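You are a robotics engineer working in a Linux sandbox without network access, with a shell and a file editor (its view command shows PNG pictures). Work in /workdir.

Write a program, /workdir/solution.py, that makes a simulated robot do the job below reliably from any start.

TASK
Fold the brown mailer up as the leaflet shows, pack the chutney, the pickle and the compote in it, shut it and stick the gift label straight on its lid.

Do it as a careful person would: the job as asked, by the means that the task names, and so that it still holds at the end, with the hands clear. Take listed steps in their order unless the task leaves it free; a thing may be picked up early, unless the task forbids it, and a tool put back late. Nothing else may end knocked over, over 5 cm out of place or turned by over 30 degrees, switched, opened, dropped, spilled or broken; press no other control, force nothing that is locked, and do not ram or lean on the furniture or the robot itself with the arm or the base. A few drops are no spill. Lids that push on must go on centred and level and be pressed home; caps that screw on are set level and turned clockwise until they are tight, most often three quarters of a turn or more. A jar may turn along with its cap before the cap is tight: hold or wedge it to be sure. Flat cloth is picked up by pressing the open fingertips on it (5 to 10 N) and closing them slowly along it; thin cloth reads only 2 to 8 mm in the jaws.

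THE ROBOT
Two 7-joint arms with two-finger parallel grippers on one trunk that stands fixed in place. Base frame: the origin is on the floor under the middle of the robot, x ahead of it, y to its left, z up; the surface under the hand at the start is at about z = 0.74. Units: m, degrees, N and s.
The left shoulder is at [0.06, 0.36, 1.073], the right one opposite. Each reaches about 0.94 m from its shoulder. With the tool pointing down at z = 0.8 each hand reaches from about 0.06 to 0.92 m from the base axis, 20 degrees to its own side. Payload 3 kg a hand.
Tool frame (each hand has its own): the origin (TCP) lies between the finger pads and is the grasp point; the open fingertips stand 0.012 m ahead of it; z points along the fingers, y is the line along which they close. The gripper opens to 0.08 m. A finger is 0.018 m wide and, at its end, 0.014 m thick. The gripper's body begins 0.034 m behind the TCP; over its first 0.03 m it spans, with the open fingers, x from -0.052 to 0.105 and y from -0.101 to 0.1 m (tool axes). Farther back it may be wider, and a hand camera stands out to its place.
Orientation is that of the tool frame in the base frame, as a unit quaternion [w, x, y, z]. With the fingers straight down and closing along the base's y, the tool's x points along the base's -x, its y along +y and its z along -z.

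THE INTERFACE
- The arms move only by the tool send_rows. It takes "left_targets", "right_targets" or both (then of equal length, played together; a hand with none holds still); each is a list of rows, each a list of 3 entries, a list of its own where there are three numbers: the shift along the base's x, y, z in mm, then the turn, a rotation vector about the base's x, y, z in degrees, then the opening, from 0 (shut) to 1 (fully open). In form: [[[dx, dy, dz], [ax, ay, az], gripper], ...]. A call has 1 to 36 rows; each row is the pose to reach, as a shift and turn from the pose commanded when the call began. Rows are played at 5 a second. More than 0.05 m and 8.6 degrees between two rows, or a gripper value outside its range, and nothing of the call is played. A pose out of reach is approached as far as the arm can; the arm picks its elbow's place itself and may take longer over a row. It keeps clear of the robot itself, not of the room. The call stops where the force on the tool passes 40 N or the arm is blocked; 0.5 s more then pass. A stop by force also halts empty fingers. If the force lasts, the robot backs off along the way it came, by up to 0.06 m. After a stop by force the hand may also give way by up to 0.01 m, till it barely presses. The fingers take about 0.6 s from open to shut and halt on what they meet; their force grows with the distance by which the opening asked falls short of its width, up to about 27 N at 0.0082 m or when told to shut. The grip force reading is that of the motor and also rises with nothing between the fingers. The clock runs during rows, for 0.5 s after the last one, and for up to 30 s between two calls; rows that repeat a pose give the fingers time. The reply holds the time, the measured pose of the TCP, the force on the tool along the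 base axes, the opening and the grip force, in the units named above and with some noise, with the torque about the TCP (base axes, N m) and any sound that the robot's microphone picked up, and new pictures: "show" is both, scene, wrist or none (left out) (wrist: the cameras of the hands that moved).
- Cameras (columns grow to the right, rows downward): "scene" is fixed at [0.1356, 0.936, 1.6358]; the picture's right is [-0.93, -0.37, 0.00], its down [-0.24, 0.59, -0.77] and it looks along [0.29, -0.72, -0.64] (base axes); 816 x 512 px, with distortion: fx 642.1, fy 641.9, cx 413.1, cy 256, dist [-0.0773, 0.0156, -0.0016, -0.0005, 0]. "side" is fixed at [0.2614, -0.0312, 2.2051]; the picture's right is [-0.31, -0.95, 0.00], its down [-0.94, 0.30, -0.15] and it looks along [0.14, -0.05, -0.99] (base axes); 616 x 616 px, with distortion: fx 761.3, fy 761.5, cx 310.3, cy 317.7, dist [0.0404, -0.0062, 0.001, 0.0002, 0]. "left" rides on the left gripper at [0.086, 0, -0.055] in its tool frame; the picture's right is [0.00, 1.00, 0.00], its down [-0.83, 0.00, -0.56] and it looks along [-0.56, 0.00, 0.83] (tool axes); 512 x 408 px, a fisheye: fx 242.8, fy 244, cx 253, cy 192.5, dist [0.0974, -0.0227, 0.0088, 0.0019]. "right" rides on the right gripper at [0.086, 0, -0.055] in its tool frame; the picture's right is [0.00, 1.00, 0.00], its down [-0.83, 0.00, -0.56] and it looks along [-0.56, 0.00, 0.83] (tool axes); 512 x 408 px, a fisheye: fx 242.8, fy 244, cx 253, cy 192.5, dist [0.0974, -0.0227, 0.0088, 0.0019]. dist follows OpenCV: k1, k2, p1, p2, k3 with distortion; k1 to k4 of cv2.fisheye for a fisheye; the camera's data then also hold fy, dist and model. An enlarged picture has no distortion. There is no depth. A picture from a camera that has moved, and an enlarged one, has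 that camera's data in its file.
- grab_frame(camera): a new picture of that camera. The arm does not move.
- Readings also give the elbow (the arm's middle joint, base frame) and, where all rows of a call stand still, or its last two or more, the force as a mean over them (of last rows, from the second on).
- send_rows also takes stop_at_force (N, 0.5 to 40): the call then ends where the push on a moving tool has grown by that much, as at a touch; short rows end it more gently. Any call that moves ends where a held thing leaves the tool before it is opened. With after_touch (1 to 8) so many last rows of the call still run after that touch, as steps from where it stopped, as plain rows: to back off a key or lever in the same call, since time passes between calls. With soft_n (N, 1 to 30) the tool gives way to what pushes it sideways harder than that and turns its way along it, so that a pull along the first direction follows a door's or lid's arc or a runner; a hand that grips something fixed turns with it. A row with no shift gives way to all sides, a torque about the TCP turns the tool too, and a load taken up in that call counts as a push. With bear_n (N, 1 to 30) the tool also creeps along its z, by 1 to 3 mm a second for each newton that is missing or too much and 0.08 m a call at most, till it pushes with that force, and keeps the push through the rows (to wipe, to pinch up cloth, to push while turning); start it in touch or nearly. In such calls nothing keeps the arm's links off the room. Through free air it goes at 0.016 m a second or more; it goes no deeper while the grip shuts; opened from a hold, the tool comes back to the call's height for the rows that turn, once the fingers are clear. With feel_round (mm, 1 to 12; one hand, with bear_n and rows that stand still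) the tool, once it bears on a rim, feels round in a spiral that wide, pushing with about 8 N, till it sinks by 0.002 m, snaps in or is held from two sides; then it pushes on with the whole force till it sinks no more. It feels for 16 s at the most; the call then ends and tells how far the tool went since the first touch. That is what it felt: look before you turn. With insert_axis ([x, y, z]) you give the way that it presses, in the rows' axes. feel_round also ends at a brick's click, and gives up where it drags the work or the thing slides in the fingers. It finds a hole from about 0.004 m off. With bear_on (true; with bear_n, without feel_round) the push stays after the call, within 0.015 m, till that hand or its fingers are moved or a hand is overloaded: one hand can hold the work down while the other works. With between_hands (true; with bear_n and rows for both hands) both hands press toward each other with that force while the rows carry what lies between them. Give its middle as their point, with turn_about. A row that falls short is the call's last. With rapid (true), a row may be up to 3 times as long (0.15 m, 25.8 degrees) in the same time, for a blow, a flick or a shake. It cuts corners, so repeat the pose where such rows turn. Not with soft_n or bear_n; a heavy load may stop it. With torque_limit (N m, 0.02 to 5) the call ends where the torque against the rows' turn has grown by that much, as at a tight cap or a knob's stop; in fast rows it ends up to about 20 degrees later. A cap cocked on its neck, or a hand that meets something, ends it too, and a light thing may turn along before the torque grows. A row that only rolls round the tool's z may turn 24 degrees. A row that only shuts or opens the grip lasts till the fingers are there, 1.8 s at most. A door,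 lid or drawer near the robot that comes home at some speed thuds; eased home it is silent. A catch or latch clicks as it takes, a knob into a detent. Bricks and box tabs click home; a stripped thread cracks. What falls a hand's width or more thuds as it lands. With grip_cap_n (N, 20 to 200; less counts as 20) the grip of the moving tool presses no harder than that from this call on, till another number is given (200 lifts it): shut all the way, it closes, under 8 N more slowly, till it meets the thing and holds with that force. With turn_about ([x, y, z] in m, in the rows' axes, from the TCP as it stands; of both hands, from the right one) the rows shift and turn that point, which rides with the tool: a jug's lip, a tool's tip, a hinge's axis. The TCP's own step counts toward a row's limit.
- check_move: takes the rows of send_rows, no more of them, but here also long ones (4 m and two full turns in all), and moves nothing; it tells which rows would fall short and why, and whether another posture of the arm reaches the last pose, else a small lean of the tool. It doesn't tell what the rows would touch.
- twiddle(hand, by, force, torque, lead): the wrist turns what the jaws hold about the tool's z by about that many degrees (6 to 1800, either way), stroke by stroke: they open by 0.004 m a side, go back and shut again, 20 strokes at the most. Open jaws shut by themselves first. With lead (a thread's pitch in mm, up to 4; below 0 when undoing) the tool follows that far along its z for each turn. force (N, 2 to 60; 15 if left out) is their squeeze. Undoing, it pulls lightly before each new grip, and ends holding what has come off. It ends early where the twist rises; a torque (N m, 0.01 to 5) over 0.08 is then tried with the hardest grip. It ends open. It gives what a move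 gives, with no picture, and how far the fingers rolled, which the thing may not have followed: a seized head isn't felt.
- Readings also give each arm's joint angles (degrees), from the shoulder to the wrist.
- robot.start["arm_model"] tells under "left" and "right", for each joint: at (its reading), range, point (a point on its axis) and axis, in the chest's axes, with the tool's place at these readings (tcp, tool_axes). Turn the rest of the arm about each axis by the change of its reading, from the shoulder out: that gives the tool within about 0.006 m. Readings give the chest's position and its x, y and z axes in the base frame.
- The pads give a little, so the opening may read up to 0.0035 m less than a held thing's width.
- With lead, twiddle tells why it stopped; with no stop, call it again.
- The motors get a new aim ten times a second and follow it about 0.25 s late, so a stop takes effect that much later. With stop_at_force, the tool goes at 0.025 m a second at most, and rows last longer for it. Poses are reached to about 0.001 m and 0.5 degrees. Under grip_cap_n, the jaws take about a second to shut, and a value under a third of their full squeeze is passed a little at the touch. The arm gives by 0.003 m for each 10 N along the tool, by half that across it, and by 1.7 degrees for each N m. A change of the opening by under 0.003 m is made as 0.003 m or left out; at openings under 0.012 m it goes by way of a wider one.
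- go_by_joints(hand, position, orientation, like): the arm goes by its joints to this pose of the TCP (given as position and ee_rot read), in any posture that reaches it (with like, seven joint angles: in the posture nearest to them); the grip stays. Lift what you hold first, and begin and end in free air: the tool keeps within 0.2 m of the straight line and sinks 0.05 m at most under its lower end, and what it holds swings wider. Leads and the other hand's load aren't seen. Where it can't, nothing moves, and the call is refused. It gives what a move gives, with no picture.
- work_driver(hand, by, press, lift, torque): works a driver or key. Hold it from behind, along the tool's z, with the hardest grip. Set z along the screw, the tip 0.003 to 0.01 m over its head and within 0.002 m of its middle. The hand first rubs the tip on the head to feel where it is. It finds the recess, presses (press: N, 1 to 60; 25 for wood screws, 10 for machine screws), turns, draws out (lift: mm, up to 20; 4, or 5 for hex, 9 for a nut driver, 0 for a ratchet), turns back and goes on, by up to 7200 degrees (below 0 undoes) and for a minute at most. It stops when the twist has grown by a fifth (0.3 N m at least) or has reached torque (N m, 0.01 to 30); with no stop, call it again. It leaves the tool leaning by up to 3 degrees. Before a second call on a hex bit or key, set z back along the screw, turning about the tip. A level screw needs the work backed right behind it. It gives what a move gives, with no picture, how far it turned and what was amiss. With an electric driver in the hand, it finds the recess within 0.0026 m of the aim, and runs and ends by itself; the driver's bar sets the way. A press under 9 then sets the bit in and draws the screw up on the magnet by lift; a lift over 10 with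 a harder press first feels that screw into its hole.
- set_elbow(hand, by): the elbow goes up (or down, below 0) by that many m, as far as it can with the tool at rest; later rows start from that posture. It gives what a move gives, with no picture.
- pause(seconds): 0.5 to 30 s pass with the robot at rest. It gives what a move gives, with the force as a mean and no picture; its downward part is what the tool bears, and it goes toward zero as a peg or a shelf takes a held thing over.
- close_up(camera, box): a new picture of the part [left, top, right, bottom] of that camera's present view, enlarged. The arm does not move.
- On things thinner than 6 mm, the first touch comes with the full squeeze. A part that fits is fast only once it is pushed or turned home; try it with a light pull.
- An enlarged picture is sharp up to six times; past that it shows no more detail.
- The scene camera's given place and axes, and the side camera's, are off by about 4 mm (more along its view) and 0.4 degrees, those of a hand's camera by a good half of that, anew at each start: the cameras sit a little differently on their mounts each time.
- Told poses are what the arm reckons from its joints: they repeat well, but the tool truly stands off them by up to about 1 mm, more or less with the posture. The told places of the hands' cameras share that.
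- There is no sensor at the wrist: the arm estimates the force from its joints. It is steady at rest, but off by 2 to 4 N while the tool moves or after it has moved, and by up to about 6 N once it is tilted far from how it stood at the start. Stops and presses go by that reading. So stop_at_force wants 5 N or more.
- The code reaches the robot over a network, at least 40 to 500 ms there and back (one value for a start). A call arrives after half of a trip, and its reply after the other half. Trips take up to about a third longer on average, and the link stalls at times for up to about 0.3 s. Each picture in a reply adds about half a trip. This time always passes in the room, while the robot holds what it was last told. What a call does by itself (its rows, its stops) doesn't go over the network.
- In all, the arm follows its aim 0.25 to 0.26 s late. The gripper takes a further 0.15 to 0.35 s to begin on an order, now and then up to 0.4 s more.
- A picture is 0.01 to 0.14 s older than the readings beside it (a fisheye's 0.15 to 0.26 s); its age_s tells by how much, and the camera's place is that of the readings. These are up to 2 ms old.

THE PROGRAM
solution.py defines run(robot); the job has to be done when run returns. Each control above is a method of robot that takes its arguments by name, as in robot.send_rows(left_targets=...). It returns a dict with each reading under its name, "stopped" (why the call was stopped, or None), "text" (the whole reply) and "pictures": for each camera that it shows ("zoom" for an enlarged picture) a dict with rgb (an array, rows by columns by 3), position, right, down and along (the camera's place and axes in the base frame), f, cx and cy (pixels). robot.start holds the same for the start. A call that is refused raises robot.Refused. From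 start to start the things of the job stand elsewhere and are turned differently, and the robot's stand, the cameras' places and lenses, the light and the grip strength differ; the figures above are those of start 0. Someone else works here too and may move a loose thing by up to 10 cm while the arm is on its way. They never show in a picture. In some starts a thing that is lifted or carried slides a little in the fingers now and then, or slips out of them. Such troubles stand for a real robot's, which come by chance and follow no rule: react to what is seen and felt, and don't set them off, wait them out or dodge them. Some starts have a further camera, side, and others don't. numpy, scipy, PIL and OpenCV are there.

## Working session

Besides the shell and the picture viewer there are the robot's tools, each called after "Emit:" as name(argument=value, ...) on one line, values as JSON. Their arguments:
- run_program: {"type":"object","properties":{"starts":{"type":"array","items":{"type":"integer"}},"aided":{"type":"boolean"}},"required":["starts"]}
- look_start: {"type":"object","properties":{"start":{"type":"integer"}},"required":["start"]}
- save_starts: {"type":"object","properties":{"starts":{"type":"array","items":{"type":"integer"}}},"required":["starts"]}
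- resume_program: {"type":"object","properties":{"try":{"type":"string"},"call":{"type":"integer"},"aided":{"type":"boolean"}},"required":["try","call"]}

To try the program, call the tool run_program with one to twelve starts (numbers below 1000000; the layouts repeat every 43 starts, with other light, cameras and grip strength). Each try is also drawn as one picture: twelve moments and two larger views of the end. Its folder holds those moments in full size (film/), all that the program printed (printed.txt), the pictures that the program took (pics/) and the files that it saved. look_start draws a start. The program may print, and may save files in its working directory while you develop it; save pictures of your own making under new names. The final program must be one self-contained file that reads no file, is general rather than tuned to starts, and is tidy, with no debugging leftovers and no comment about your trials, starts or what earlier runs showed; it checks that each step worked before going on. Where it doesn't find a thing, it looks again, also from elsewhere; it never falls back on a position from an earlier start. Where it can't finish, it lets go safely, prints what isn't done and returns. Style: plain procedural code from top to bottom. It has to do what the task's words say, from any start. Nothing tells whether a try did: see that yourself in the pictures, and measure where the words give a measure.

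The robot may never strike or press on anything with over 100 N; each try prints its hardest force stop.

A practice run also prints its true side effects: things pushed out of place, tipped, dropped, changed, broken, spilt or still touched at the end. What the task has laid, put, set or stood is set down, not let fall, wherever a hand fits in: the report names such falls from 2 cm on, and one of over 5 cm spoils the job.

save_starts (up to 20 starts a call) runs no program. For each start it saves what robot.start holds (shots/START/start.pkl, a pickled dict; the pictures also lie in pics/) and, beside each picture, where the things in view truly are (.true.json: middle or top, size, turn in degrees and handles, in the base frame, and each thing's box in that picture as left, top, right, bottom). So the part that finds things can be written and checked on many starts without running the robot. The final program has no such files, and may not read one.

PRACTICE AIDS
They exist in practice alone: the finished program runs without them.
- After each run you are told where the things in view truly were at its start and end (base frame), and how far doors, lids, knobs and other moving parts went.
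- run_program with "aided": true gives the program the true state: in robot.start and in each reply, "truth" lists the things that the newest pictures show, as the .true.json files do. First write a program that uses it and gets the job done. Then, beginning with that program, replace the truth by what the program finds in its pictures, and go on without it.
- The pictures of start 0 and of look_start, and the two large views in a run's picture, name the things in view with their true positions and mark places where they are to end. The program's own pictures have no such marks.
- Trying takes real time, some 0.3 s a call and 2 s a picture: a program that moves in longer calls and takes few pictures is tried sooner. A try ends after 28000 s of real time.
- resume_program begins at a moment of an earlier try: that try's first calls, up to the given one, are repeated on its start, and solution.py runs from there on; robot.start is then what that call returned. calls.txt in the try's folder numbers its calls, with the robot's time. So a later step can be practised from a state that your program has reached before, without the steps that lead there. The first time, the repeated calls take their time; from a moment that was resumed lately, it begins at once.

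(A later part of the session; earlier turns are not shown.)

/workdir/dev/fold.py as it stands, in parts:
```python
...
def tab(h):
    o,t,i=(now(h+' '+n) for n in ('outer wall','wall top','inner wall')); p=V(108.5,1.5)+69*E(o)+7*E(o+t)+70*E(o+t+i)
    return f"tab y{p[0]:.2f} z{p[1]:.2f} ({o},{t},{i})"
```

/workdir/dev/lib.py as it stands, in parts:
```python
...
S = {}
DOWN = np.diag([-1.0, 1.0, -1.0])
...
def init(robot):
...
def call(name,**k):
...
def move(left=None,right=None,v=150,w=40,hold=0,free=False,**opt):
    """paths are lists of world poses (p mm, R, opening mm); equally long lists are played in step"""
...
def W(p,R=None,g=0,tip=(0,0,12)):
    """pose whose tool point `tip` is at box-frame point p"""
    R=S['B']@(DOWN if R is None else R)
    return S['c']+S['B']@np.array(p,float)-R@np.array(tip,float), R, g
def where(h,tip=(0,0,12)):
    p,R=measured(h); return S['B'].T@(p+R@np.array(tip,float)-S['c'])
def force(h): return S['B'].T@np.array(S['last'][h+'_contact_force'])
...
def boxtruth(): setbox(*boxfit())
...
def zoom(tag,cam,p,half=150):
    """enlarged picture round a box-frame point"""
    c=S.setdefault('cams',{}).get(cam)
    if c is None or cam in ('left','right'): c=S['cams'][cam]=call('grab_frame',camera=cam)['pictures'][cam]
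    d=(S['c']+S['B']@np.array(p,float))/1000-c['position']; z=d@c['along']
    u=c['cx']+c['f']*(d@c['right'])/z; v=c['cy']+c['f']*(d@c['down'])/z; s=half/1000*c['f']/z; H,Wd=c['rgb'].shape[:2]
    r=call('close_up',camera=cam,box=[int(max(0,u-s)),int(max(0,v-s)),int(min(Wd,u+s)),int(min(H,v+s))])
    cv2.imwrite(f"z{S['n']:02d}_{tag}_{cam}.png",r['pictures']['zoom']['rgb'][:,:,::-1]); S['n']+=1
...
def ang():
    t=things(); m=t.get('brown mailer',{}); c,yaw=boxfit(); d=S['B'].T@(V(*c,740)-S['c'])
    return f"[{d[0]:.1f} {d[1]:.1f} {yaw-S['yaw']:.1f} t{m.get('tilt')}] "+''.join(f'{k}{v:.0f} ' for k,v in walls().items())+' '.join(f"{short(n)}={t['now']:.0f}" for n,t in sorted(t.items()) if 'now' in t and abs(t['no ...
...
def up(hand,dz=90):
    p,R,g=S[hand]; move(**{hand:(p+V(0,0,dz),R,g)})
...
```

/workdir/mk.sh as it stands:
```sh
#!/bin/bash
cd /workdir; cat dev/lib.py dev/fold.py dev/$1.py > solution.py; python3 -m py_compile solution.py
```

Emit:
resume_program(try="040_start12", call=102, aided=true)

```text
start 12: the program ran to its end; ended at 239 s after 17 calls; force stops 0; side effects: jam box right front ear is still touched; jam box right back ear is still touched; picture: runs/049_start12/film.png
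truly, at the start (base frame, m): brown mailer middle [0.461, -0.05, 0.741], turned -81.0 degrees; chutney middle [0.749, 0.117, 0.762], turned -11.0 degrees; brown mailer inside top [0.465, -0.05, 0.743], turned -81.0 degrees; pickle middle [0.563, 0.342, 0.762], turned -173.0 degrees; compote middle [0.644, 0.242, 0.762], turned -111.0 degrees; gift label middle [0.583, -0.459, 0.815], turned -76.0 degrees; brown mailer left inner wall middle [0.426, 0.165, 0.742], turned to 0.0 degrees (shut 90.0, open 0.0); brown mailer left back ear middle [0.538, 0.099, 0.742], turned to 0.0 degrees (shut 90.0, open 0.0); brown mailer left wall top middle [0.432, 0.128, 0.742], turned to 0.0 degrees (shut 90.0, open 0.0); brown mailer left outer wall middle [0.438, 0.091, 0.742], turned to 0.0 degrees (shut 90.0, open 0.0); brown mailer right wall top middle [0.491, -0.229, 0.742], turned to 0.0 degrees (shut 90.0, open 0.0); brown mailer right outer wall middle [0.485, -0.191, 0.742], turned to 0.0 degrees (shut 90.0, open 0.0); brown mailer right inner wall middle [0.497, -0.265, 0.742], turned to 0.0 degrees (shut 90.0, open 0.0); brown mailer left lid wing middle [0.64, 0.104, 0.742], turned to 0.0 degrees (shut 90.0, open 0.0); brown mailer right front ear middle [0.385, -0.2, 0.741], turned to 0.0 degrees (shut 90.0, open 0.0); brown mailer right back ear middle [0.582, -0.167, 0.742], turned to 0.0 degrees (shut 90.0, open 0.0)
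truly, at the end (base frame, m): brown mailer middle [0.459, -0.047, 0.742], turned -79.0 degrees; chutney middle [0.749, 0.118, 0.762], turned -11.0 degrees; brown mailer inside top [0.463, -0.046, 0.743], turned -79.0 degrees; pickle middle [0.563, 0.342, 0.762], turned -173.0 degrees; compote middle [0.644, 0.242, 0.762], turned -111.0 degrees; gift label middle [0.583, -0.459, 0.815], turned -76.0 degrees; brown mailer right back ear middle [0.514, -0.145, 0.774], turned to 86.1 degrees (shut 90.0, open 0.0); brown mailer right front ear middle [0.444, -0.161, 0.775], turned to 82.5 degrees (shut 90.0, open 0.0); brown mailer left lid wing middle [0.498, 0.086, 0.877], turned to -1.5 degrees (shut 90.0, open 0.0); brown mailer left inner wall middle [0.436, 0.069, 0.81], turned to 77.4 degrees (shut 90.0, open 0.0); brown mailer right outer wall middle [0.487, -0.187, 0.742], turned to 0.6 degrees (shut 90.0, open 0.0); brown mailer right lid wing middle [0.545, -0.156, 0.876], turned to -0.9 degrees (shut 90.0, open 0.0); brown mailer left wall top middle [0.43, 0.101, 0.8], turned to 38.0 degrees (shut 90.0, open 0.0); brown mailer right wall top middle [0.494, -0.224, 0.742], turned to 0.5 degrees (shut 90.0, open 0.0); brown mailer left front ear middle [0.403, 0.049, 0.775], turned to 89.6 degrees (shut 90.0, open 0.0); brown mailer left back ear middle [0.473, 0.063, 0.774], turned to 89.3 degrees (shut 90.0, open 0.0)
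truly, parts that move: brown mailer left inner wall turns from 90 (shut) to 0 (open) degrees: 0 at the start, 0 to 132.4 on the way, 77.4 at the end; brown mailer left back ear turns from 90 (shut) to 0 (open) degrees: 0 at the start, 0 to 89.6 on the way, 89.3 at the end; brown mailer left wall top turns from 90 (shut) to 0 (open) degrees: 0 at the start, 0 to 73.3 on the way, 38 at the end; brown mailer left outer wall turns from 90 (shut) to 0 (open) degrees: 0 at the start, 0 to 90.5 on the way, 88.7 at the end; brown mailer right wall top turns from 90 (shut) to 0 (open) degrees: 0 at the start, 0 to 0.5 on the way, 0.5 at the end; brown mailer right outer wall turns from 90 (shut) to 0 (open) degrees: 0 at the start, 0 to 1 on the way, 0.6 at the end; brown mailer right inner wall turns from 90 (shut) to 0 (open) degrees: 0 at the start, 0 to 0 on the way, 0 at the end; brown mailer left lid wing turns from 90 (shut) to 0 (open) degrees: 0 at the start, -2.6 to 0 on the way, -1.5 at the end
resume match 0.48989794855659907
[0.0 0.0 0.0 t0] B91 F91 L90 liw=132 llw=-3 low=90 lwt=33 rbe=93 [ 1.7  1.3 18.8]
(99, 35) [ 0.6 -8.8 -1.1] [  0.3 109.3  35.2] [-0.4 3.1 0.0 t1] B91 F90 L90 li tab y87.72 z8.07 (90.5,35.1,131.1)
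(101, 35) [ 0.4 -8.7 -1.2] [  0.1 110.7  35.4] [-0.6 3.2 -0.1 t1] B91 F90 L90 l tab y89.27 z7.49 (90.5,37.5,130.2)
(102.5, 35) [ 0.4 -8.7 -1.8] [  0.4 113.1  35.4] [-0.3 5.2 -0.2 t1] B91 F90 L90 l tab y90.94 z6.91 (90.5,40.2,129.1)
(103.5, 35) [ 0.3 -8.6 -2. ] [  0.4 114.2  35.4] [-0.3 5.2 -0.2 t1] B91 F90 L90 l tab y92.64 z6.39 (90.5,42.7,128.2)
(103.5, 30) [-0.7 -4.5  2.3] [  0.3 114.7  31.2] [-0.3 5.2 -0.2 t0] B91 F91 L90 l tab y93.32 z6.10 (90.5,44.6,127.0)
(103.5, 27) [-1.2 -4.   7.3] [ -0.1 114.7  29.7] [-0.3 5.2 -0.2 t0] B91 F91 L90 l tab y93.57 z5.96 (90.4,46.0,125.9)
(103.5, 24) [-3.  -2.2 15. ] [  0.1 114.6  29.6] [-0.3 5.2 -0.2 t0] B91 F91 L90 l tab y93.74 z5.84 (90.4,46.9,125.2)
(103, 22) [-2.7  0.7 17.8] [  0.2 114.4  29.5] [-0.3 5.2 -0.2 t0] B91 F91 L90 l tab y93.77 z5.73 (90.4,48.0,124.2)
(102.5, 20) [-3.  -0.3 19. ] [  0.4 113.8  27.6] [-0.3 5.2 -0.2 t0] B91 F90 L90 l tab y93.24 z3.76 (89.6,68.2,104.6)
(102, 19) [-3.5  1.3 21.2] [  0.4 113.6  27.2] [-0.3 5.2 -0.2 t0] B91 F90 L90 l tab y92.82 z3.34 (89.4,72.6,100.0)
(102, 18) [-3.7  2.1 23.7] [  0.4 113.4  27.1] [-0.3 5.2 -0.2 t0] B91 F90 L90 l tab y92.57 z3.34 (89.4,72.9,99.5)
(102, 17) [-4.3  3.  26.4] [  0.4 113.4  27.1] [-0.3 5.2 -0.2 t0] B91 F90 L90 l tab y92.44 z3.32 (89.4,73.2,99.1)
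open [-0.3 5.2 -0.2 t0] B91 F91 L90 liw=102 low=89 lwt=58 rbe=86 rfe=83
end [-0.2 5.3 -0.3 t0] B92 F90 L91 liw=77 lwt=38 rbe=86 rfe=82
```

```bash
cd /workdir; cat > dev/e21.py <<'EOF'
def run(robot):
    init(robot); call('grab_frame',camera='side'); boxtruth(); print(ang(),force('right'))
    h='left'; sg=1
    def rep(t): print(t,force(h),where(h),S['last'][h+'_opening'],S['last'][h+'_grasp_force'],ang()[:32],tab(h))
    for z,g in ((35,20),(35,44),(26,44),(23,44),(21,44),(21,38),(21,34),(21,30),(21,26),(21,23),(19,23),(17,26),(15,26)):
        y=116 if g>20 else 104
        r=move(**{h:W((0,y,z),DOWN,g)},v=40,hold=2); rep((z,g))
        if r['stopped']: break
    zoom('b','right',(0,100,30),80)
    p,R,_=S[h]; move(**{h:W((0,116,35),DOWN,50)},hold=3); print('open',ang()); up(h); print('end',ang())
EOF
./mk.sh e21
```

```text
(no output)
```

Emit:
resume_program(try="040_start12", call=102, aided=true)

```text
start 12: the program ran to its end; ended at 244 s after 18 calls; force stops 0; side effects: jam box right front ear is still touched; jam box right back ear is still touched; picture: runs/050_start12/film.png
truly, at the start (base frame, m): brown mailer middle [0.461, -0.05, 0.741], turned -81.0 degrees; chutney middle [0.749, 0.117, 0.762], turned -11.0 degrees; brown mailer inside top [0.465, -0.05, 0.743], turned -81.0 degrees; pickle middle [0.563, 0.342, 0.762], turned -173.0 degrees; compote middle [0.644, 0.242, 0.762], turned -111.0 degrees; gift label middle [0.583, -0.459, 0.815], turned -76.0 degrees; brown mailer left inner wall middle [0.426, 0.165, 0.742], turned to 0.0 degrees (shut 90.0, open 0.0); brown mailer left back ear middle [0.538, 0.099, 0.742], turned to 0.0 degrees (shut 90.0, open 0.0); brown mailer left wall top middle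 [0.432, 0.128, 0.742], turned to 0.0 degrees (shut 90.0, open 0.0); brown mailer left outer wall middle [0.438, 0.091, 0.742], turned to 0.0 degrees (shut 90.0, open 0.0); brown mailer right wall top middle [0.491, -0.229, 0.742], turned to 0.0 degrees (shut 90.0, open 0.0); brown mailer right outer wall middle [0.485, -0.191, 0.742], turned to 0.0 degrees (shut 90.0, open 0.0); brown mailer right inner wall middle [0.497, -0.265, 0.742], turned to 0.0 degrees (shut 90.0, open 0.0); brown mailer left lid wing middle [0.64, 0.104, 0.742], turned to 0.0 degrees (shut 90.0, open 0.0); brown mailer right front ear middle [0.385, -0.2, 0.741], turned to 0.0 degrees (shut 90.0, open 0.0); brown mailer right back ear middle [0.582, -0.167, 0.742], turned to 0.0 degrees (shut 90.0, open 0.0)
truly, at the end (base frame, m): brown mailer middle [0.459, -0.05, 0.741], turned -79.0 degrees; chutney middle [0.749, 0.118, 0.762], turned -11.0 degrees; brown mailer inside top [0.463, -0.049, 0.743], turned -79.0 degrees; pickle middle [0.563, 0.342, 0.762], turned -173.0 degrees; compote middle [0.644, 0.242, 0.762], turned -111.0 degrees; gift label middle [0.583, -0.459, 0.815], turned -76.0 degrees; brown mailer right back ear middle [0.515, -0.146, 0.774], turned to 91.0 degrees (shut 90.0, open 0.0); brown mailer right front ear middle [0.445, -0.162, 0.775], turned to 87.2 degrees (shut 90.0, open 0.0); brown mailer left lid wing middle [0.499, 0.083, 0.877], turned to -1.5 degrees (shut 90.0, open 0.0); brown mailer left wall top middle [0.436, 0.064, 0.813], turned to 39.4 degrees (shut 90.0, open 0.0); brown mailer right outer wall middle [0.488, -0.19, 0.742], turned to 0.6 degrees (shut 90.0, open 0.0); brown mailer left inner wall middle [0.443, 0.032, 0.801], turned to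 84.5 degrees (shut 90.0, open 0.0); brown mailer right lid wing middle [0.547, -0.158, 0.877], turned to -0.9 degrees (shut 90.0, open 0.0); brown mailer left outer wall middle [0.437, 0.061, 0.776], turned to 81.8 degrees (shut 90.0, open 0.0); brown mailer right wall top middle [0.495, -0.227, 0.742], turned to 0.5 degrees (shut 90.0, open 0.0); brown mailer left back ear middle [0.473, 0.06, 0.774], turned to 89.4 degrees (shut 90.0, open 0.0)
truly, parts that move: brown mailer left inner wall turns from 90 (shut) to 0 (open) degrees: 0 at the start, 0 to 134 on the way, 84.5 at the end; brown mailer left back ear turns from 90 (shut) to 0 (open) degrees: 0 at the start, 0 to 89.6 on the way, 89.4 at the end; brown mailer left wall top turns from 90 (shut) to 0 (open) degrees: 0 at the start, 0 to 70.1 on the way, 39.4 at the end; brown mailer left outer wall turns from 90 (shut) to 0 (open) degrees: 0 at the start, 0 to 90.5 on the way, 81.8 at the end; brown mailer right wall top turns from 90 (shut) to 0 (open) degrees: 0 at the start, 0 to 0.5 on the way, 0.5 at the end; brown mailer right outer wall turns from 90 (shut) to 0 (open) degrees: 0 at the start, 0 to 0.6 on the way, 0.6 at the end; brown mailer right inner wall turns from 90 (shut) to 0 (open) degrees: 0 at the start, 0 to 0 on the way, 0 at the end; brown mailer left lid wing turns from 90 (shut) to 0 (open) degrees: 0 at the start, -2.6 to 0 on the way, -1.5 at the end
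resume match 0.48989794855659907
[0.0 0.0 0.0 t0] B91 F91 L90 liw=132 llw=-3 low=90 lwt=33 rbe=93 [ 1.7  1.3 18.8]
(35, 20) [ 0.2 -4.9 -1.3] [  0.3 102.6  34.9] 0.0207 2.5 [-0.4 1.1 0.2 t0] B91 F91 L90 li tab y85.08 z9.08 (90.4,32.1,131.6)
(35, 44) [-0.3 -6.8 -1.7] [ -0.  114.1  35. ] 0.0447 3.6 [-0.6 1.6 0.2 t0] B91 F91 L90 li tab y82.57 z10.32 (90.4,27.1,134.0)
(26, 44) [ 0.3 -2.1  9.2] [  0.3 114.7  30.1] 0.0441 1.3 [-0.6 1.6 0.2 t0] B91 F91 L90 li tab y85.67 z8.81 (90.4,33.2,131.1)
(23, 44) [-2.2 -0.6 16.8] [  0.5 114.5  30. ] 0.0441 1.2 [-0.6 1.6 0.2 t0] B91 F91 L90 li tab y85.72 z8.73 (90.4,33.9,130.5)
(21, 44) [-3.8  1.1 22.3] [  0.6 114.4  29.9] 0.0438 0.7 [-0.6 1.6 0.1 t0] B91 F91 L90 li tab y85.65 z8.68 (90.4,34.6,129.8)
(21, 38) [-3.4  0.5 21.6] [  0.6 113.8  29.9] 0.0381 0.7 [-0.6 1.6 0.1 t0] B91 F91 L90 li tab y89.22 z7.23 (90.4,40.7,127.2)
(21, 34) [-2.3 -2.7 21.9] [  0.6 113.2  29.7] 0.0345 1.3 [-0.6 1.6 0.1 t0] B91 F90 L90 li tab y91.12 z6.58 (90.4,43.6,126.1)
(21, 30) [-2.6 -2.3 21.9] [  0.9 113.3  29.3] 0.0306 1.7 [-0.6 1.6 0.1 t0] B91 F90 L90 li tab y93.89 z5.71 (90.4,48.0,124.3)
(21, 26) [-1.2 -4.3 19.2] [  0.9 112.8  29. ] 0.0261 1.4 [-0.6 1.6 0.1 t0] B91 F90 L90 li tab y96.64 z5.04 (90.4,51.7,123.1)
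(21, 23) [-1.2 -4.1 20. ] [  0.8 112.4  28.9] 0.0234 1.2 [-0.6 1.6 0.1 t0] B91 F90 L90 li tab y98.16 z4.68 (90.4,54.2,122.0)
(19, 23) [-1.6 -5.8 24.3] [  0.9 112.2  28.5] 0.0234 0.7 [-0.5 1.9 0.1 t0] B91 F90 L90 li tab y98.18 z4.15 (90.1,59.6,116.9)
(17, 26) [-1.9 -6.4 24.1] [  0.7 112.3  27.5] 0.0264 0.0 [-0.5 1.9 0.1 t0] B91 F91 L90 li tab y98.51 z3.04 (89.7,69.9,107.3)
(15, 26) [-3.2 -3.4 31.3] [  0.8 112.   27.4] 0.0264 0.0 [-0.5 1.9 0.1 t0] B91 F90 L90 li tab y98.38 z3.03 (89.7,70.1,107.0)
open [-0.5 2.1 0.1 t0] B91 F91 L90 liw=108 low=89 lwt=54 rfe=87
end [-0.5 2.1 0.1 t0] B92 F90 L91 liw=84 low=82 lwt=39 rfe=87
```

```bash
cd /workdir; cat > dev/e21.py <<'EOF'
def run(robot):
    init(robot); call('grab_frame',camera='side'); boxtruth(); print(ang(),force('right'))
    h='left'; sg=1
    def rep(t): print(t,force(h),where(h),S['last'][h+'_opening'],S['last'][h+'_grasp_force'],ang()[:32],tab(h))
    for i,(y,z,g) in enumerate(((105,35,16),(113,35,30),(113,23,30),(113,23,22),(113,23,18),(113,23,14),(113,20,14),(113,18,14),(112,16,14),(111,15,14),(111,14,14))):
        r=move(**{h:W((0,y,z),DOWN,g)},v=40,hold=2); rep((y,z,g))
        if r['stopped']: break
    zoom('b','right',(0,100,30),80)
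    p,R,_=S[h]; move(**{h:W((0,110,35),DOWN,50)},hold=3); print('open',ang()); up(h); print('end',ang())
EOF
./mk.sh e21
```

```text
(no output)
```

Emit:
resume_program(try="040_start12", call=102, aided=true)

```text
start 12: the program ran to its end; ended at 241 s after 16 calls; force stops 0; side effects: jam box right front ear is still touched; jam box right back ear is still touched; picture: runs/051_start12/film.png
truly, at the start (base frame, m): brown mailer middle [0.461, -0.05, 0.741], turned -81.0 degrees; chutney middle [0.749, 0.117, 0.762], turned -11.0 degrees; brown mailer inside top [0.465, -0.05, 0.743], turned -81.0 degrees; pickle middle [0.563, 0.342, 0.762], turned -173.0 degrees; compote middle [0.644, 0.242, 0.762], turned -111.0 degrees; gift label middle [0.583, -0.459, 0.815], turned -76.0 degrees; brown mailer left inner wall middle [0.426, 0.165, 0.742], turned to 0.0 degrees (shut 90.0, open 0.0); brown mailer left back ear middle [0.538, 0.099, 0.742], turned to 0.0 degrees (shut 90.0, open 0.0); brown mailer left wall top middle [0.432, 0.128, 0.742], turned to 0.0 degrees (shut 90.0, open 0.0); brown mailer left outer wall middle [0.438, 0.091, 0.742], turned to 0.0 degrees (shut 90.0, open 0.0); brown mailer right wall top middle [0.491, -0.229, 0.742], turned to 0.0 degrees (shut 90.0, open 0.0); brown mailer right outer wall middle [0.485, -0.191, 0.742], turned to 0.0 degrees (shut 90.0, open 0.0); brown mailer right inner wall middle [0.497, -0.265, 0.742], turned to 0.0 degrees (shut 90.0, open 0.0); brown mailer left lid wing middle [0.64, 0.104, 0.742], turned to 0.0 degrees (shut 90.0, open 0.0); brown mailer right front ear middle [0.385, -0.2, 0.741], turned to 0.0 degrees (shut 90.0, open 0.0); brown mailer right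 back ear middle [0.582, -0.167, 0.742], turned to 0.0 degrees (shut 90.0, open 0.0)
truly, at the end (base frame, m): brown mailer middle [0.459, -0.05, 0.742], turned -78.0 degrees; chutney middle [0.749, 0.118, 0.762], turned -11.0 degrees; brown mailer inside top [0.463, -0.049, 0.743], turned -78.0 degrees; pickle middle [0.563, 0.342, 0.762], turned -173.0 degrees; compote middle [0.644, 0.242, 0.762], turned -111.0 degrees; gift label middle [0.583, -0.459, 0.815], turned -76.0 degrees; brown mailer right back ear middle [0.515, -0.146, 0.774], turned to 89.5 degrees (shut 90.0, open 0.0); brown mailer right front ear middle [0.445, -0.162, 0.775], turned to 86.3 degrees (shut 90.0, open 0.0); brown mailer left lid wing middle [0.497, 0.084, 0.876], turned to -1.5 degrees (shut 90.0, open 0.0); brown mailer left inner wall middle [0.435, 0.066, 0.81], turned to 77.4 degrees (shut 90.0, open 0.0); brown mailer right outer wall middle [0.488, -0.19, 0.742], turned to 0.4 degrees (shut 90.0, open 0.0); brown mailer right lid wing middle [0.546, -0.157, 0.877], turned to -0.9 degrees (shut 90.0, open 0.0); brown mailer left wall top middle [0.429, 0.098, 0.799], turned to 37.4 degrees (shut 90.0, open 0.0); brown mailer right wall top middle [0.495, -0.227, 0.742], turned to 0.5 degrees (shut 90.0, open 0.0); brown mailer left back ear middle [0.472, 0.06, 0.774], turned to 89.4 degrees (shut 90.0, open 0.0); brown mailer left front ear middle [0.402, 0.046, 0.775], turned to 89.6 degrees (shut 90.0, open 0.0)
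truly, parts that move: brown mailer left inner wall turns from 90 (shut) to 0 (open) degrees: 0 at the start, 0 to 132.4 on the way, 77.4 at the end; brown mailer left back ear turns from 90 (shut) to 0 (open) degrees: 0 at the start, 0 to 89.6 on the way, 89.4 at the end; brown mailer left wall top turns from 90 (shut) to 0 (open) degrees: 0 at the start, 0 to 70.1 on the way, 37.4 at the end; brown mailer left outer wall turns from 90 (shut) to 0 (open) degrees: 0 at the start, 0 to 90.5 on the way, 88.3 at the end; brown mailer right wall top turns from 90 (shut) to 0 (open) degrees: 0 at the start, 0 to 0.5 on the way, 0.5 at the end; brown mailer right outer wall turns from 90 (shut) to 0 (open) degrees: 0 at the start, 0 to 0.4 on the way, 0.4 at the end; brown mailer right inner wall turns from 90 (shut) to 0 (open) degrees: 0 at the start, 0 to 0 on the way, 0 at the end; brown mailer left lid wing turns from 90 (shut) to 0 (open) degrees: 0 at the start, -2.6 to 0 on the way, -1.5 at the end
resume match 0.48989794855659907
[0.0 0.0 0.0 t0] B91 F91 L90 liw=132 llw=-3 low=90 lwt=33 rbe=93 [ 1.7  1.3 18.8]
(105, 35, 16) [ 0.4 -5.7  0.1] [  0.2 103.2  34.5] 0.0165 3.8 [-0.6 1.4 0.2 t0] B91 F91 L90 li tab y88.40 z7.67 (90.4,38.0,129.0)
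(113, 35, 30) [-0.2 -7.4 -2.4] [ -0.3 111.1  35. ] 0.0318 3.7 [-0.9 2.4 0.4 t0] B91 F91 L90 li tab y86.98 z8.33 (90.5,34.2,131.3)
(113, 23, 30) [-3.5 -1.7 17.4] [  0.3 110.6  29.8] 0.0309 1.0 [-0.9 2.4 0.4 t0] B91 F91 L90 li tab y88.43 z7.57 (90.4,38.9,128.2)
(113, 23, 22) [-3.4 -4.1 16.5] [  0.2 109.8  29.4] 0.0225 2.0 [-0.9 2.4 0.4 t0] B91 F91 L90 li tab y93.44 z5.96 (90.4,46.1,125.7)
(113, 23, 18) [-0.5 -4.5 15.9] [  0.3 109.7  29.1] 0.0189 1.6 [-0.9 2.4 0.4 t0] B91 F91 L90 li tab y95.93 z5.30 (90.4,49.8,124.3)
(113, 23, 14) [-1.6 -6.7 13.4] [  0.5 109.5  29. ] 0.0147 1.8 [-1.0 2.5 0.3 t0] B91 F91 L90 li tab y98.81 z4.69 (90.4,53.7,123.0)
(113, 20, 14) [-3.6 -4.5 21.6] [  0.4 109.3  28.7] 0.0141 1.1 [-1.0 2.5 0.3 t0] B91 F91 L90 li tab y98.99 z4.22 (90.3,58.3,118.8)
(113, 18, 14) [-2.5 -6.5 22.5] [  0.5 109.   27.7] 0.0141 0.5 [-1.0 2.5 0.3 t0] B91 F91 L90 li tab y98.77 z3.06 (89.8,69.5,107.9)
(112, 16, 14) [-4.5 -0.7 30. ] [  0.5 108.7  27.6] 0.0141 0.0 [-1.0 2.5 0.3 t0] B91 F91 L90 li tab y98.76 z3.01 (89.8,69.9,107.5)
(111, 15, 14) [-7.2  2.8 33.8] [  0.6 108.6  27.6] 0.0141 0.2 [-1.0 2.5 0.3 t0] B91 F91 L90 li tab y98.75 z2.99 (89.8,70.1,107.3)
(111, 14, 14) [-5.5  1.8 35.7] [  0.6 108.5  27.5] 0.0141 0.1 [-1.0 2.5 0.3 t0] B91 F91 L90 li tab y98.75 z2.99 (89.8,70.1,107.3)
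open [-1.0 2.5 0.3 t0] B91 F91 L90 liw=102 low=88 lwt=52 rfe=86
end [-0.9 2.6 0.2 t0] B92 F90 L91 liw=77 lwt=37 rfe=86
```

```bash
cd /workdir; cat > dev/e21.py <<'EOF'
def run(robot):
    init(robot); call('grab_frame',camera='side'); boxtruth(); print(ang(),force('right'))
    h='left'; sg=1
    def rep(t): print(t,force(h),where(h),S['last'][h+'_opening'],S['last'][h+'_grasp_force'],ang()[:32],tab(h))
    for i,(y,z,g) in enumerate(((108,35,22),(120,35,46),(120,23,46),(120,23,26),(120,23,22),(120,23,18),(120,23,14),(120,20,14),(120,18,14),(119,16,14),(118,15,14),(117,14,14))):
        r=move(**{h:W((0,y,z),DOWN,g)},v=40,hold=2); rep((y,z,g))
        if r['stopped']: break
    zoom('b','right',(0,100,30),80)
    p,R,_=S[h]; move(**{h:W((0,115,35),DOWN,50)},hold=3); print('open',ang()); up(h); print('end',ang())
EOF
./mk.sh e21
```

```text
(no output)
```

Emit:
resume_program(try="040_start12", call=102, aided=true)

```text
start 12: the program ran to its end; ended at 243 s after 17 calls; force stops 0; side effects: jam box right front ear is still touched; jam box right back ear is still touched; picture: runs/052_start12/film.png
truly, at the start (base frame, m): brown mailer middle [0.461, -0.05, 0.741], turned -81.0 degrees; chutney middle [0.749, 0.117, 0.762], turned -11.0 degrees; brown mailer inside top [0.465, -0.05, 0.743], turned -81.0 degrees; pickle middle [0.563, 0.342, 0.762], turned -173.0 degrees; compote middle [0.644, 0.242, 0.762], turned -111.0 degrees; gift label middle [0.583, -0.459, 0.815], turned -76.0 degrees; brown mailer left inner wall middle [0.426, 0.165, 0.742], turned to 0.0 degrees (shut 90.0, open 0.0); brown mailer left back ear middle [0.538, 0.099, 0.742], turned to 0.0 degrees (shut 90.0, open 0.0); brown mailer left wall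 top middle [0.432, 0.128, 0.742], turned to 0.0 degrees (shut 90.0, open 0.0); brown mailer left outer wall middle [0.438, 0.091, 0.742], turned to 0.0 degrees (shut 90.0, open 0.0); brown mailer right wall top middle [0.491, -0.229, 0.742], turned to 0.0 degrees (shut 90.0, open 0.0); brown mailer right outer wall middle [0.485, -0.191, 0.742], turned to 0.0 degrees (shut 90.0, open 0.0); brown mailer right inner wall middle [0.497, -0.265, 0.742], turned to 0.0 degrees (shut 90.0, open 0.0); brown mailer left lid wing middle [0.64, 0.104, 0.742], turned to 0.0 degrees (shut 90.0, open 0.0); brown mailer right front ear middle [0.385, -0.2, 0.741], turned to 0.0 degrees (shut 90.0, open 0.0); brown mailer right back ear middle [0.582, -0.167, 0.742], turned to 0.0 degrees (shut 90.0, open 0.0)
truly, at the end (base frame, m): brown mailer middle [0.458, -0.044, 0.743], turned -79.0 degrees; chutney middle [0.749, 0.118, 0.762], turned -11.0 degrees; brown mailer inside top [0.462, -0.044, 0.745], turned -79.0 degrees; pickle middle [0.563, 0.342, 0.762], turned -173.0 degrees; compote middle [0.644, 0.242, 0.762], turned -111.0 degrees; gift label middle [0.583, -0.459, 0.815], turned -76.0 degrees; brown mailer right back ear middle [0.515, -0.145, 0.774], turned to 82.2 degrees (shut 90.0, open 0.0); brown mailer right front ear middle [0.444, -0.16, 0.775], turned to 80.8 degrees (shut 90.0, open 0.0); brown mailer left lid wing middle [0.497, 0.087, 0.88], turned to -1.5 degrees (shut 90.0, open 0.0); brown mailer left inner wall middle [0.435, 0.07, 0.814], turned to 77.6 degrees (shut 90.0, open 0.0); brown mailer right outer wall middle [0.486, -0.185, 0.742], turned to 1.3 degrees (shut 90.0, open 0.0); brown mailer left wall top middle [0.428, 0.103, 0.803],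 turned to 37.5 degrees (shut 90.0, open 0.0); brown mailer right lid wing middle [0.545, -0.155, 0.876], turned to -0.9 degrees (shut 90.0, open 0.0); brown mailer right wall top middle [0.494, -0.222, 0.742], turned to 0.5 degrees (shut 90.0, open 0.0); brown mailer left back ear middle [0.472, 0.065, 0.777], turned to 89.4 degrees (shut 90.0, open 0.0); brown mailer left front ear middle [0.402, 0.051, 0.778], turned to 89.6 degrees (shut 90.0, open 0.0)
truly, parts that move: brown mailer left inner wall turns from 90 (shut) to 0 (open) degrees: 0 at the start, 0 to 133.2 on the way, 77.6 at the end; brown mailer left back ear turns from 90 (shut) to 0 (open) degrees: 0 at the start, 0 to 89.6 on the way, 89.4 at the end; brown mailer left wall top turns from 90 (shut) to 0 (open) degrees: 0 at the start, 0 to 70.4 on the way, 37.5 at the end; brown mailer left outer wall turns from 90 (shut) to 0 (open) degrees: 0 at the start, 0 to 90.5 on the way, 88.4 at the end; brown mailer right wall top turns from 90 (shut) to 0 (open) degrees: 0 at the start, 0 to 0.5 on the way, 0.5 at the end; brown mailer right outer wall turns from 90 (shut) to 0 (open) degrees: 0 at the start, 0 to 1.3 on the way, 1.3 at the end; brown mailer right inner wall turns from 90 (shut) to 0 (open) degrees: 0 at the start, 0 to 0 on the way, 0 at the end; brown mailer left lid wing turns from 90 (shut) to 0 (open) degrees: 0 at the start, -2.6 to 0 on the way, -1.5 at the end
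resume match 0.48989794855659907
[0.0 0.0 0.0 t0] B91 F91 L90 liw=132 llw=-3 low=90 lwt=33 rbe=93 [ 1.7  1.3 18.8]
(108, 35, 22) [ 0.4 -6.1 -1.6] [  0.4 105.5  35.1] 0.0231 3.7 [-0.5 2.1 0.1 t0] B91 F91 L90 li tab y86.35 z8.57 (90.5,33.4,131.5)
(120, 35, 46) [-0.4 -7.2 -1.1] [  0.4 117.8  35.3] 0.0471 3.5 [-0.6 3.2 -0.1 t0] B91 F90 L90 l tab y83.95 z9.63 (90.5,29.3,133.2)
(120, 23, 46) [-1.5 -3.7 16.6] [  0.9 117.8  30. ] 0.0462 1.0 [-0.5 3.4 -0.1 t0] B91 F90 L90 l tab y86.18 z8.48 (90.4,35.2,129.7)
(120, 23, 26) [-0.9 -6.4 12.6] [  0.9 115.8  28.9] 0.027 2.2 [-0.5 3.4 -0.1 t0] B91 F90 L90 l tab y97.86 z4.95 (90.4,51.7,124.1)
(120, 23, 22) [-0.3 -8.6 11. ] [  0.9 115.4  28.6] 0.0231 3.7 [-0.5 3.7 -0.1 t0] B91 F90 L90 l tab y100.61 z4.40 (90.4,55.9,122.4)
(120, 23, 18) [  0.2 -11.6  11.7] [  0.8 115.2  28.3] 0.021 8.9 [-0.5 3.7 -0.1 t0] B91 F91 L90 l tab y101.98 z4.04 (90.4,59.2,120.4)
(120, 23, 14) [  1.2 -13.   11.5] [  0.5 114.   28.5] 0.0138 8.4 [-0.8 6.3 0.0 t0] B91 F91 L90 li tab y101.89 z3.89 (90.3,60.7,118.9)
(120, 20, 14) [ -1.9 -11.8  17.4] [  0.5 113.9  28.4] 0.0135 8.0 [-0.8 6.3 0.0 t0] B91 F91 L90 li tab y101.98 z3.82 (90.3,61.4,118.3)
(120, 18, 14) [ -3.5 -10.1  21.7] [  0.3 113.9  27.9] 0.0135 7.0 [-0.8 6.3 0.0 t0] B91 F91 L90 li tab y102.03 z3.17 (90.1,67.5,112.5)
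(119, 16, 14) [-5.1 -5.4 28.3] [  0.4 113.7  27.7] 0.0132 6.6 [-0.8 6.3 0.0 t0] B91 F91 L90 li tab y101.96 z3.01 (90.0,69.0,111.0)
(118, 15, 14) [-4.2 -2.5 31.4] [  0.4 113.5  27.6] 0.0129 6.2 [-0.5 6.2 -0.0 t0] B91 F91 L90 l tab y101.93 z2.92 (90.0,69.8,110.2)
(117, 14, 14) [-6.6 -0.1 32.3] [  0.5 113.5  27.6] 0.0129 5.7 [-0.5 6.2 -0.0 t0] B91 F91 L90 l tab y101.91 z2.86 (90.0,70.3,109.7)
open [-0.6 8.0 -0.1 t1] B91 F90 L90 liw=102 low=88 lwt=52 rbe=82 rfe=81
end [-0.7 8.1 -0.1 t1] B92 F90 L91 liw=78 lwt=38 rbe=82 rfe=81
```

```bash
cd /workdir; cat > dev/e21.py <<'EOF'
def run(robot):
    init(robot); call('grab_frame',camera='side'); boxtruth(); print(ang(),force('right'))
    h='left'; sg=1
    def rep(t): print(t,force(h),where(h),S['last'][h+'_opening'],S['last'][h+'_grasp_force'],ang()[:32],tab(h))
    for i,(y,z,g) in enumerate(((108,35,22),(120,35,46),(120,23,46),(120,22,24),(120,22,18),(119,18,18),(118,16,18),(117,15,18),(117,14.5,21.5),(116,13.5,21.5),(116,12.5,25),(115,12,25),(114,11,25))):
        r=move(**{h:W((0,y,z),DOWN,g)},v=40,hold=2); rep((y,z,g))
        if r['stopped']: break
    zoom('b','right',(0,100,30),80)
    p,R,_=S[h]; move(**{h:W((0,115,35),DOWN,50)},hold=3); print('open',ang()); up(h); print('end',ang())
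EOF
./mk.sh e21
```

```text
(no output)
```

Emit:
resume_program(try="040_start12", call=102, aided=true)

```text
start 12: the program ran to its end; ended at 242 s after 16 calls; force stops 1, the hardest at 40 N; side effects: jam box right front ear is still touched; jam box right back ear is still touched; picture: runs/053_start12/film.png
truly, at the start (base frame, m): brown mailer middle [0.461, -0.05, 0.741], turned -81.0 degrees; chutney middle [0.749, 0.117, 0.762], turned -11.0 degrees; brown mailer inside top [0.465, -0.05, 0.743], turned -81.0 degrees; pickle middle [0.563, 0.342, 0.762], turned -173.0 degrees; compote middle [0.644, 0.242, 0.762], turned -111.0 degrees; gift label middle [0.583, -0.459, 0.815], turned -76.0 degrees; brown mailer left inner wall middle [0.426, 0.165, 0.742], turned to 0.0 degrees (shut 90.0, open 0.0); brown mailer left back ear middle [0.538, 0.099, 0.742], turned to 0.0 degrees (shut 90.0, open 0.0); brown mailer left wall top middle [0.432, 0.128, 0.742], turned to 0.0 degrees (shut 90.0, open 0.0); brown mailer left outer wall middle [0.438, 0.091, 0.742], turned to 0.0 degrees (shut 90.0, open 0.0); brown mailer right wall top middle [0.491, -0.229, 0.742], turned to 0.0 degrees (shut 90.0, open 0.0); brown mailer right outer wall middle [0.485, -0.191, 0.742], turned to 0.0 degrees (shut 90.0, open 0.0); brown mailer right inner wall middle [0.497, -0.265, 0.742], turned to 0.0 degrees (shut 90.0, open 0.0); brown mailer left lid wing middle [0.64, 0.104, 0.742], turned to 0.0 degrees (shut 90.0, open 0.0); brown mailer right front ear middle [0.385, -0.2, 0.741], turned to 0.0 degrees (shut 90.0, open 0.0); brown mailer right back ear middle [0.582, -0.167, 0.742], turned to 0.0 degrees (shut 90.0, open 0.0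)
truly, at the end (base frame, m): brown mailer middle [0.459, -0.047, 0.741], turned -79.0 degrees; chutney middle [0.749, 0.118, 0.762], turned -11.0 degrees; brown mailer inside top [0.463, -0.046, 0.743], turned -79.0 degrees; pickle middle [0.563, 0.342, 0.762], turned -173.0 degrees; compote middle [0.644, 0.242, 0.762], turned -111.0 degrees; gift label middle [0.583, -0.459, 0.815], turned -76.0 degrees; brown mailer right back ear middle [0.516, -0.144, 0.775], turned to 86.3 degrees (shut 90.0, open 0.0); brown mailer right front ear middle [0.443, -0.161, 0.776], turned to 83.2 degrees (shut 90.0, open 0.0); brown mailer left inner wall middle [0.436, 0.069, 0.81], turned to 77.7 degrees (shut 90.0, open 0.0); brown mailer left lid wing middle [0.504, 0.087, 0.876], turned to -1.5 degrees (shut 90.0, open 0.0); brown mailer right outer wall middle [0.487, -0.187, 0.742], turned to 0.5 degrees (shut 90.0, open 0.0); brown mailer left wall top middle [0.429, 0.101, 0.799], turned to 36.9 degrees (shut 90.0, open 0.0); brown mailer right lid wing middle [0.552, -0.154, 0.876], turned to -0.9 degrees (shut 90.0, open 0.0); brown mailer right wall top middle [0.494, -0.224, 0.742], turned to 0.5 degrees (shut 90.0, open 0.0); brown mailer left front ear middle [0.401, 0.049, 0.776], turned to 88.9 degrees (shut 90.0, open 0.0); brown mailer left back ear middle [0.474, 0.064, 0.775], turned to 88.9 degrees (shut 90.0, open 0.0)
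truly, parts that move: brown mailer left inner wall turns from 90 (shut) to 0 (open) degrees: 0 at the start, 0 to 133.3 on the way, 77.7 at the end; brown mailer left back ear turns from 90 (shut) to 0 (open) degrees: 0 at the start, 0 to 89.6 on the way, 88.9 at the end; brown mailer left wall top turns from 90 (shut) to 0 (open) degrees: 0 at the start, 0 to 69.7 on the way, 36.9 at the end; brown mailer left outer wall turns from 90 (shut) to 0 (open) degrees: 0 at the start, 0 to 90.5 on the way, 88.6 at the end; brown mailer right wall top turns from 90 (shut) to 0 (open) degrees: 0 at the start, 0 to 0.5 on the way, 0.5 at the end; brown mailer right outer wall turns from 90 (shut) to 0 (open) degrees: 0 at the start, 0 to 0.6 on the way, 0.5 at the end; brown mailer right inner wall turns from 90 (shut) to 0 (open) degrees: 0 at the start, 0 to 0 on the way, 0 at the end; brown mailer left lid wing turns from 90 (shut) to 0 (open) degrees: 0 at the start, -2.6 to 0 on the way, -1.5 at the end
resume match 0.48989794855659907
[0.0 0.0 0.0 t0] B91 F91 L90 liw=132 llw=-3 low=90 lwt=33 rbe=93 [ 1.7  1.3 18.8]
(108, 35, 22) [ 0.  -6.5 -1.5] [  0.2 105.9  35.2] 0.0231 3.9 [-0.5 2.1 0.1 t0] B91 F91 L90 li tab y86.57 z8.49 (90.5,33.6,131.5)
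(120, 35, 46) [-0.3 -7.2 -2.2] [  0.  117.5  35.3] 0.0471 3.8 [-0.4 3.1 0.0 t0] B91 F91 L90 li tab y83.86 z9.68 (90.5,29.1,133.3)
(120, 23, 46) [-2.1 -3.3 16.6] [  0.5 117.4  30. ] 0.0462 1.3 [-0.4 3.1 0.0 t0] B91 F91 L90 li tab y86.11 z8.55 (90.4,34.7,130.1)
(120, 22, 24) [-3.  -7.7 14.4] [  0.4 115.5  29.1] 0.0252 3.5 [-0.4 3.1 0.0 t0] B91 F91 L90 li tab y99.08 z4.71 (90.5,53.2,123.7)
(120, 22, 18) [ -1.2 -10.2  13.3] [  0.6 114.7  28.6] 0.021 8.3 [-0.6 3.2 -0.1 t0] B91 F91 L90 l tab y101.98 z4.04 (90.4,59.2,120.4)
(119, 18, 18) [-2.2 -5.7 20.6] [  0.6 114.3  27.7] 0.0204 6.2 [-0.6 3.2 -0.1 t0] B91 F91 L90 l tab y101.91 z3.17 (90.1,67.5,112.4)
(118, 16, 18) [-3.8 -2.8 28.3] [  0.6 114.1  27.5] 0.0201 5.4 [-0.6 3.2 -0.1 t0] B91 F91 L90 l tab y101.96 z3.00 (90.0,69.1,110.9)
(117, 15, 18) [-4.8  0.9 29.2] [  0.7 114.   27.4] 0.0201 5.3 [-0.6 3.2 -0.1 t0] B91 F91 L90 l tab y101.93 z2.93 (90.0,69.7,110.3)
(117, 14.5, 21.5) [-7.4 -0.9 32.4] [  0.1 113.   27.1] 0.0231 3.8 [-1.0 3.2 0.2 t0] B91 F90 L90 li tab y96.94 z3.14 (89.9,69.6,106.3)
(116, 13.5, 21.5) [-8.1  0.6 35.5] [  0.1 113.   27.1] 0.0228 3.0 [-1.0 3.2 0.2 t0] B91 F90 L90 li tab y97.05 z3.12 (89.9,69.7,106.3)
  STOP stopped in row 3 (left hand): the force on the tool passed its limit at 40 N (the readings
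(116, 12.5, 25) [ 0.8 -0.1  4.2] [  1.3 112.4  28.1] 0.0261 0.6 [-0.4 4.2 -0.1 t0] B89 F89 L88 l tab y92.30 z4.44 (89.9,62.8,109.0)
open [-0.3 4.7 -0.1 t0] B89 F89 L88 liw=106 low=89 lwt=51 rbe=87 rfe=84
end [-0.3 5.3 -0.0 t0] B89 F88 L88 liw=78 lwt=37 rbe=86 rfe=83
```

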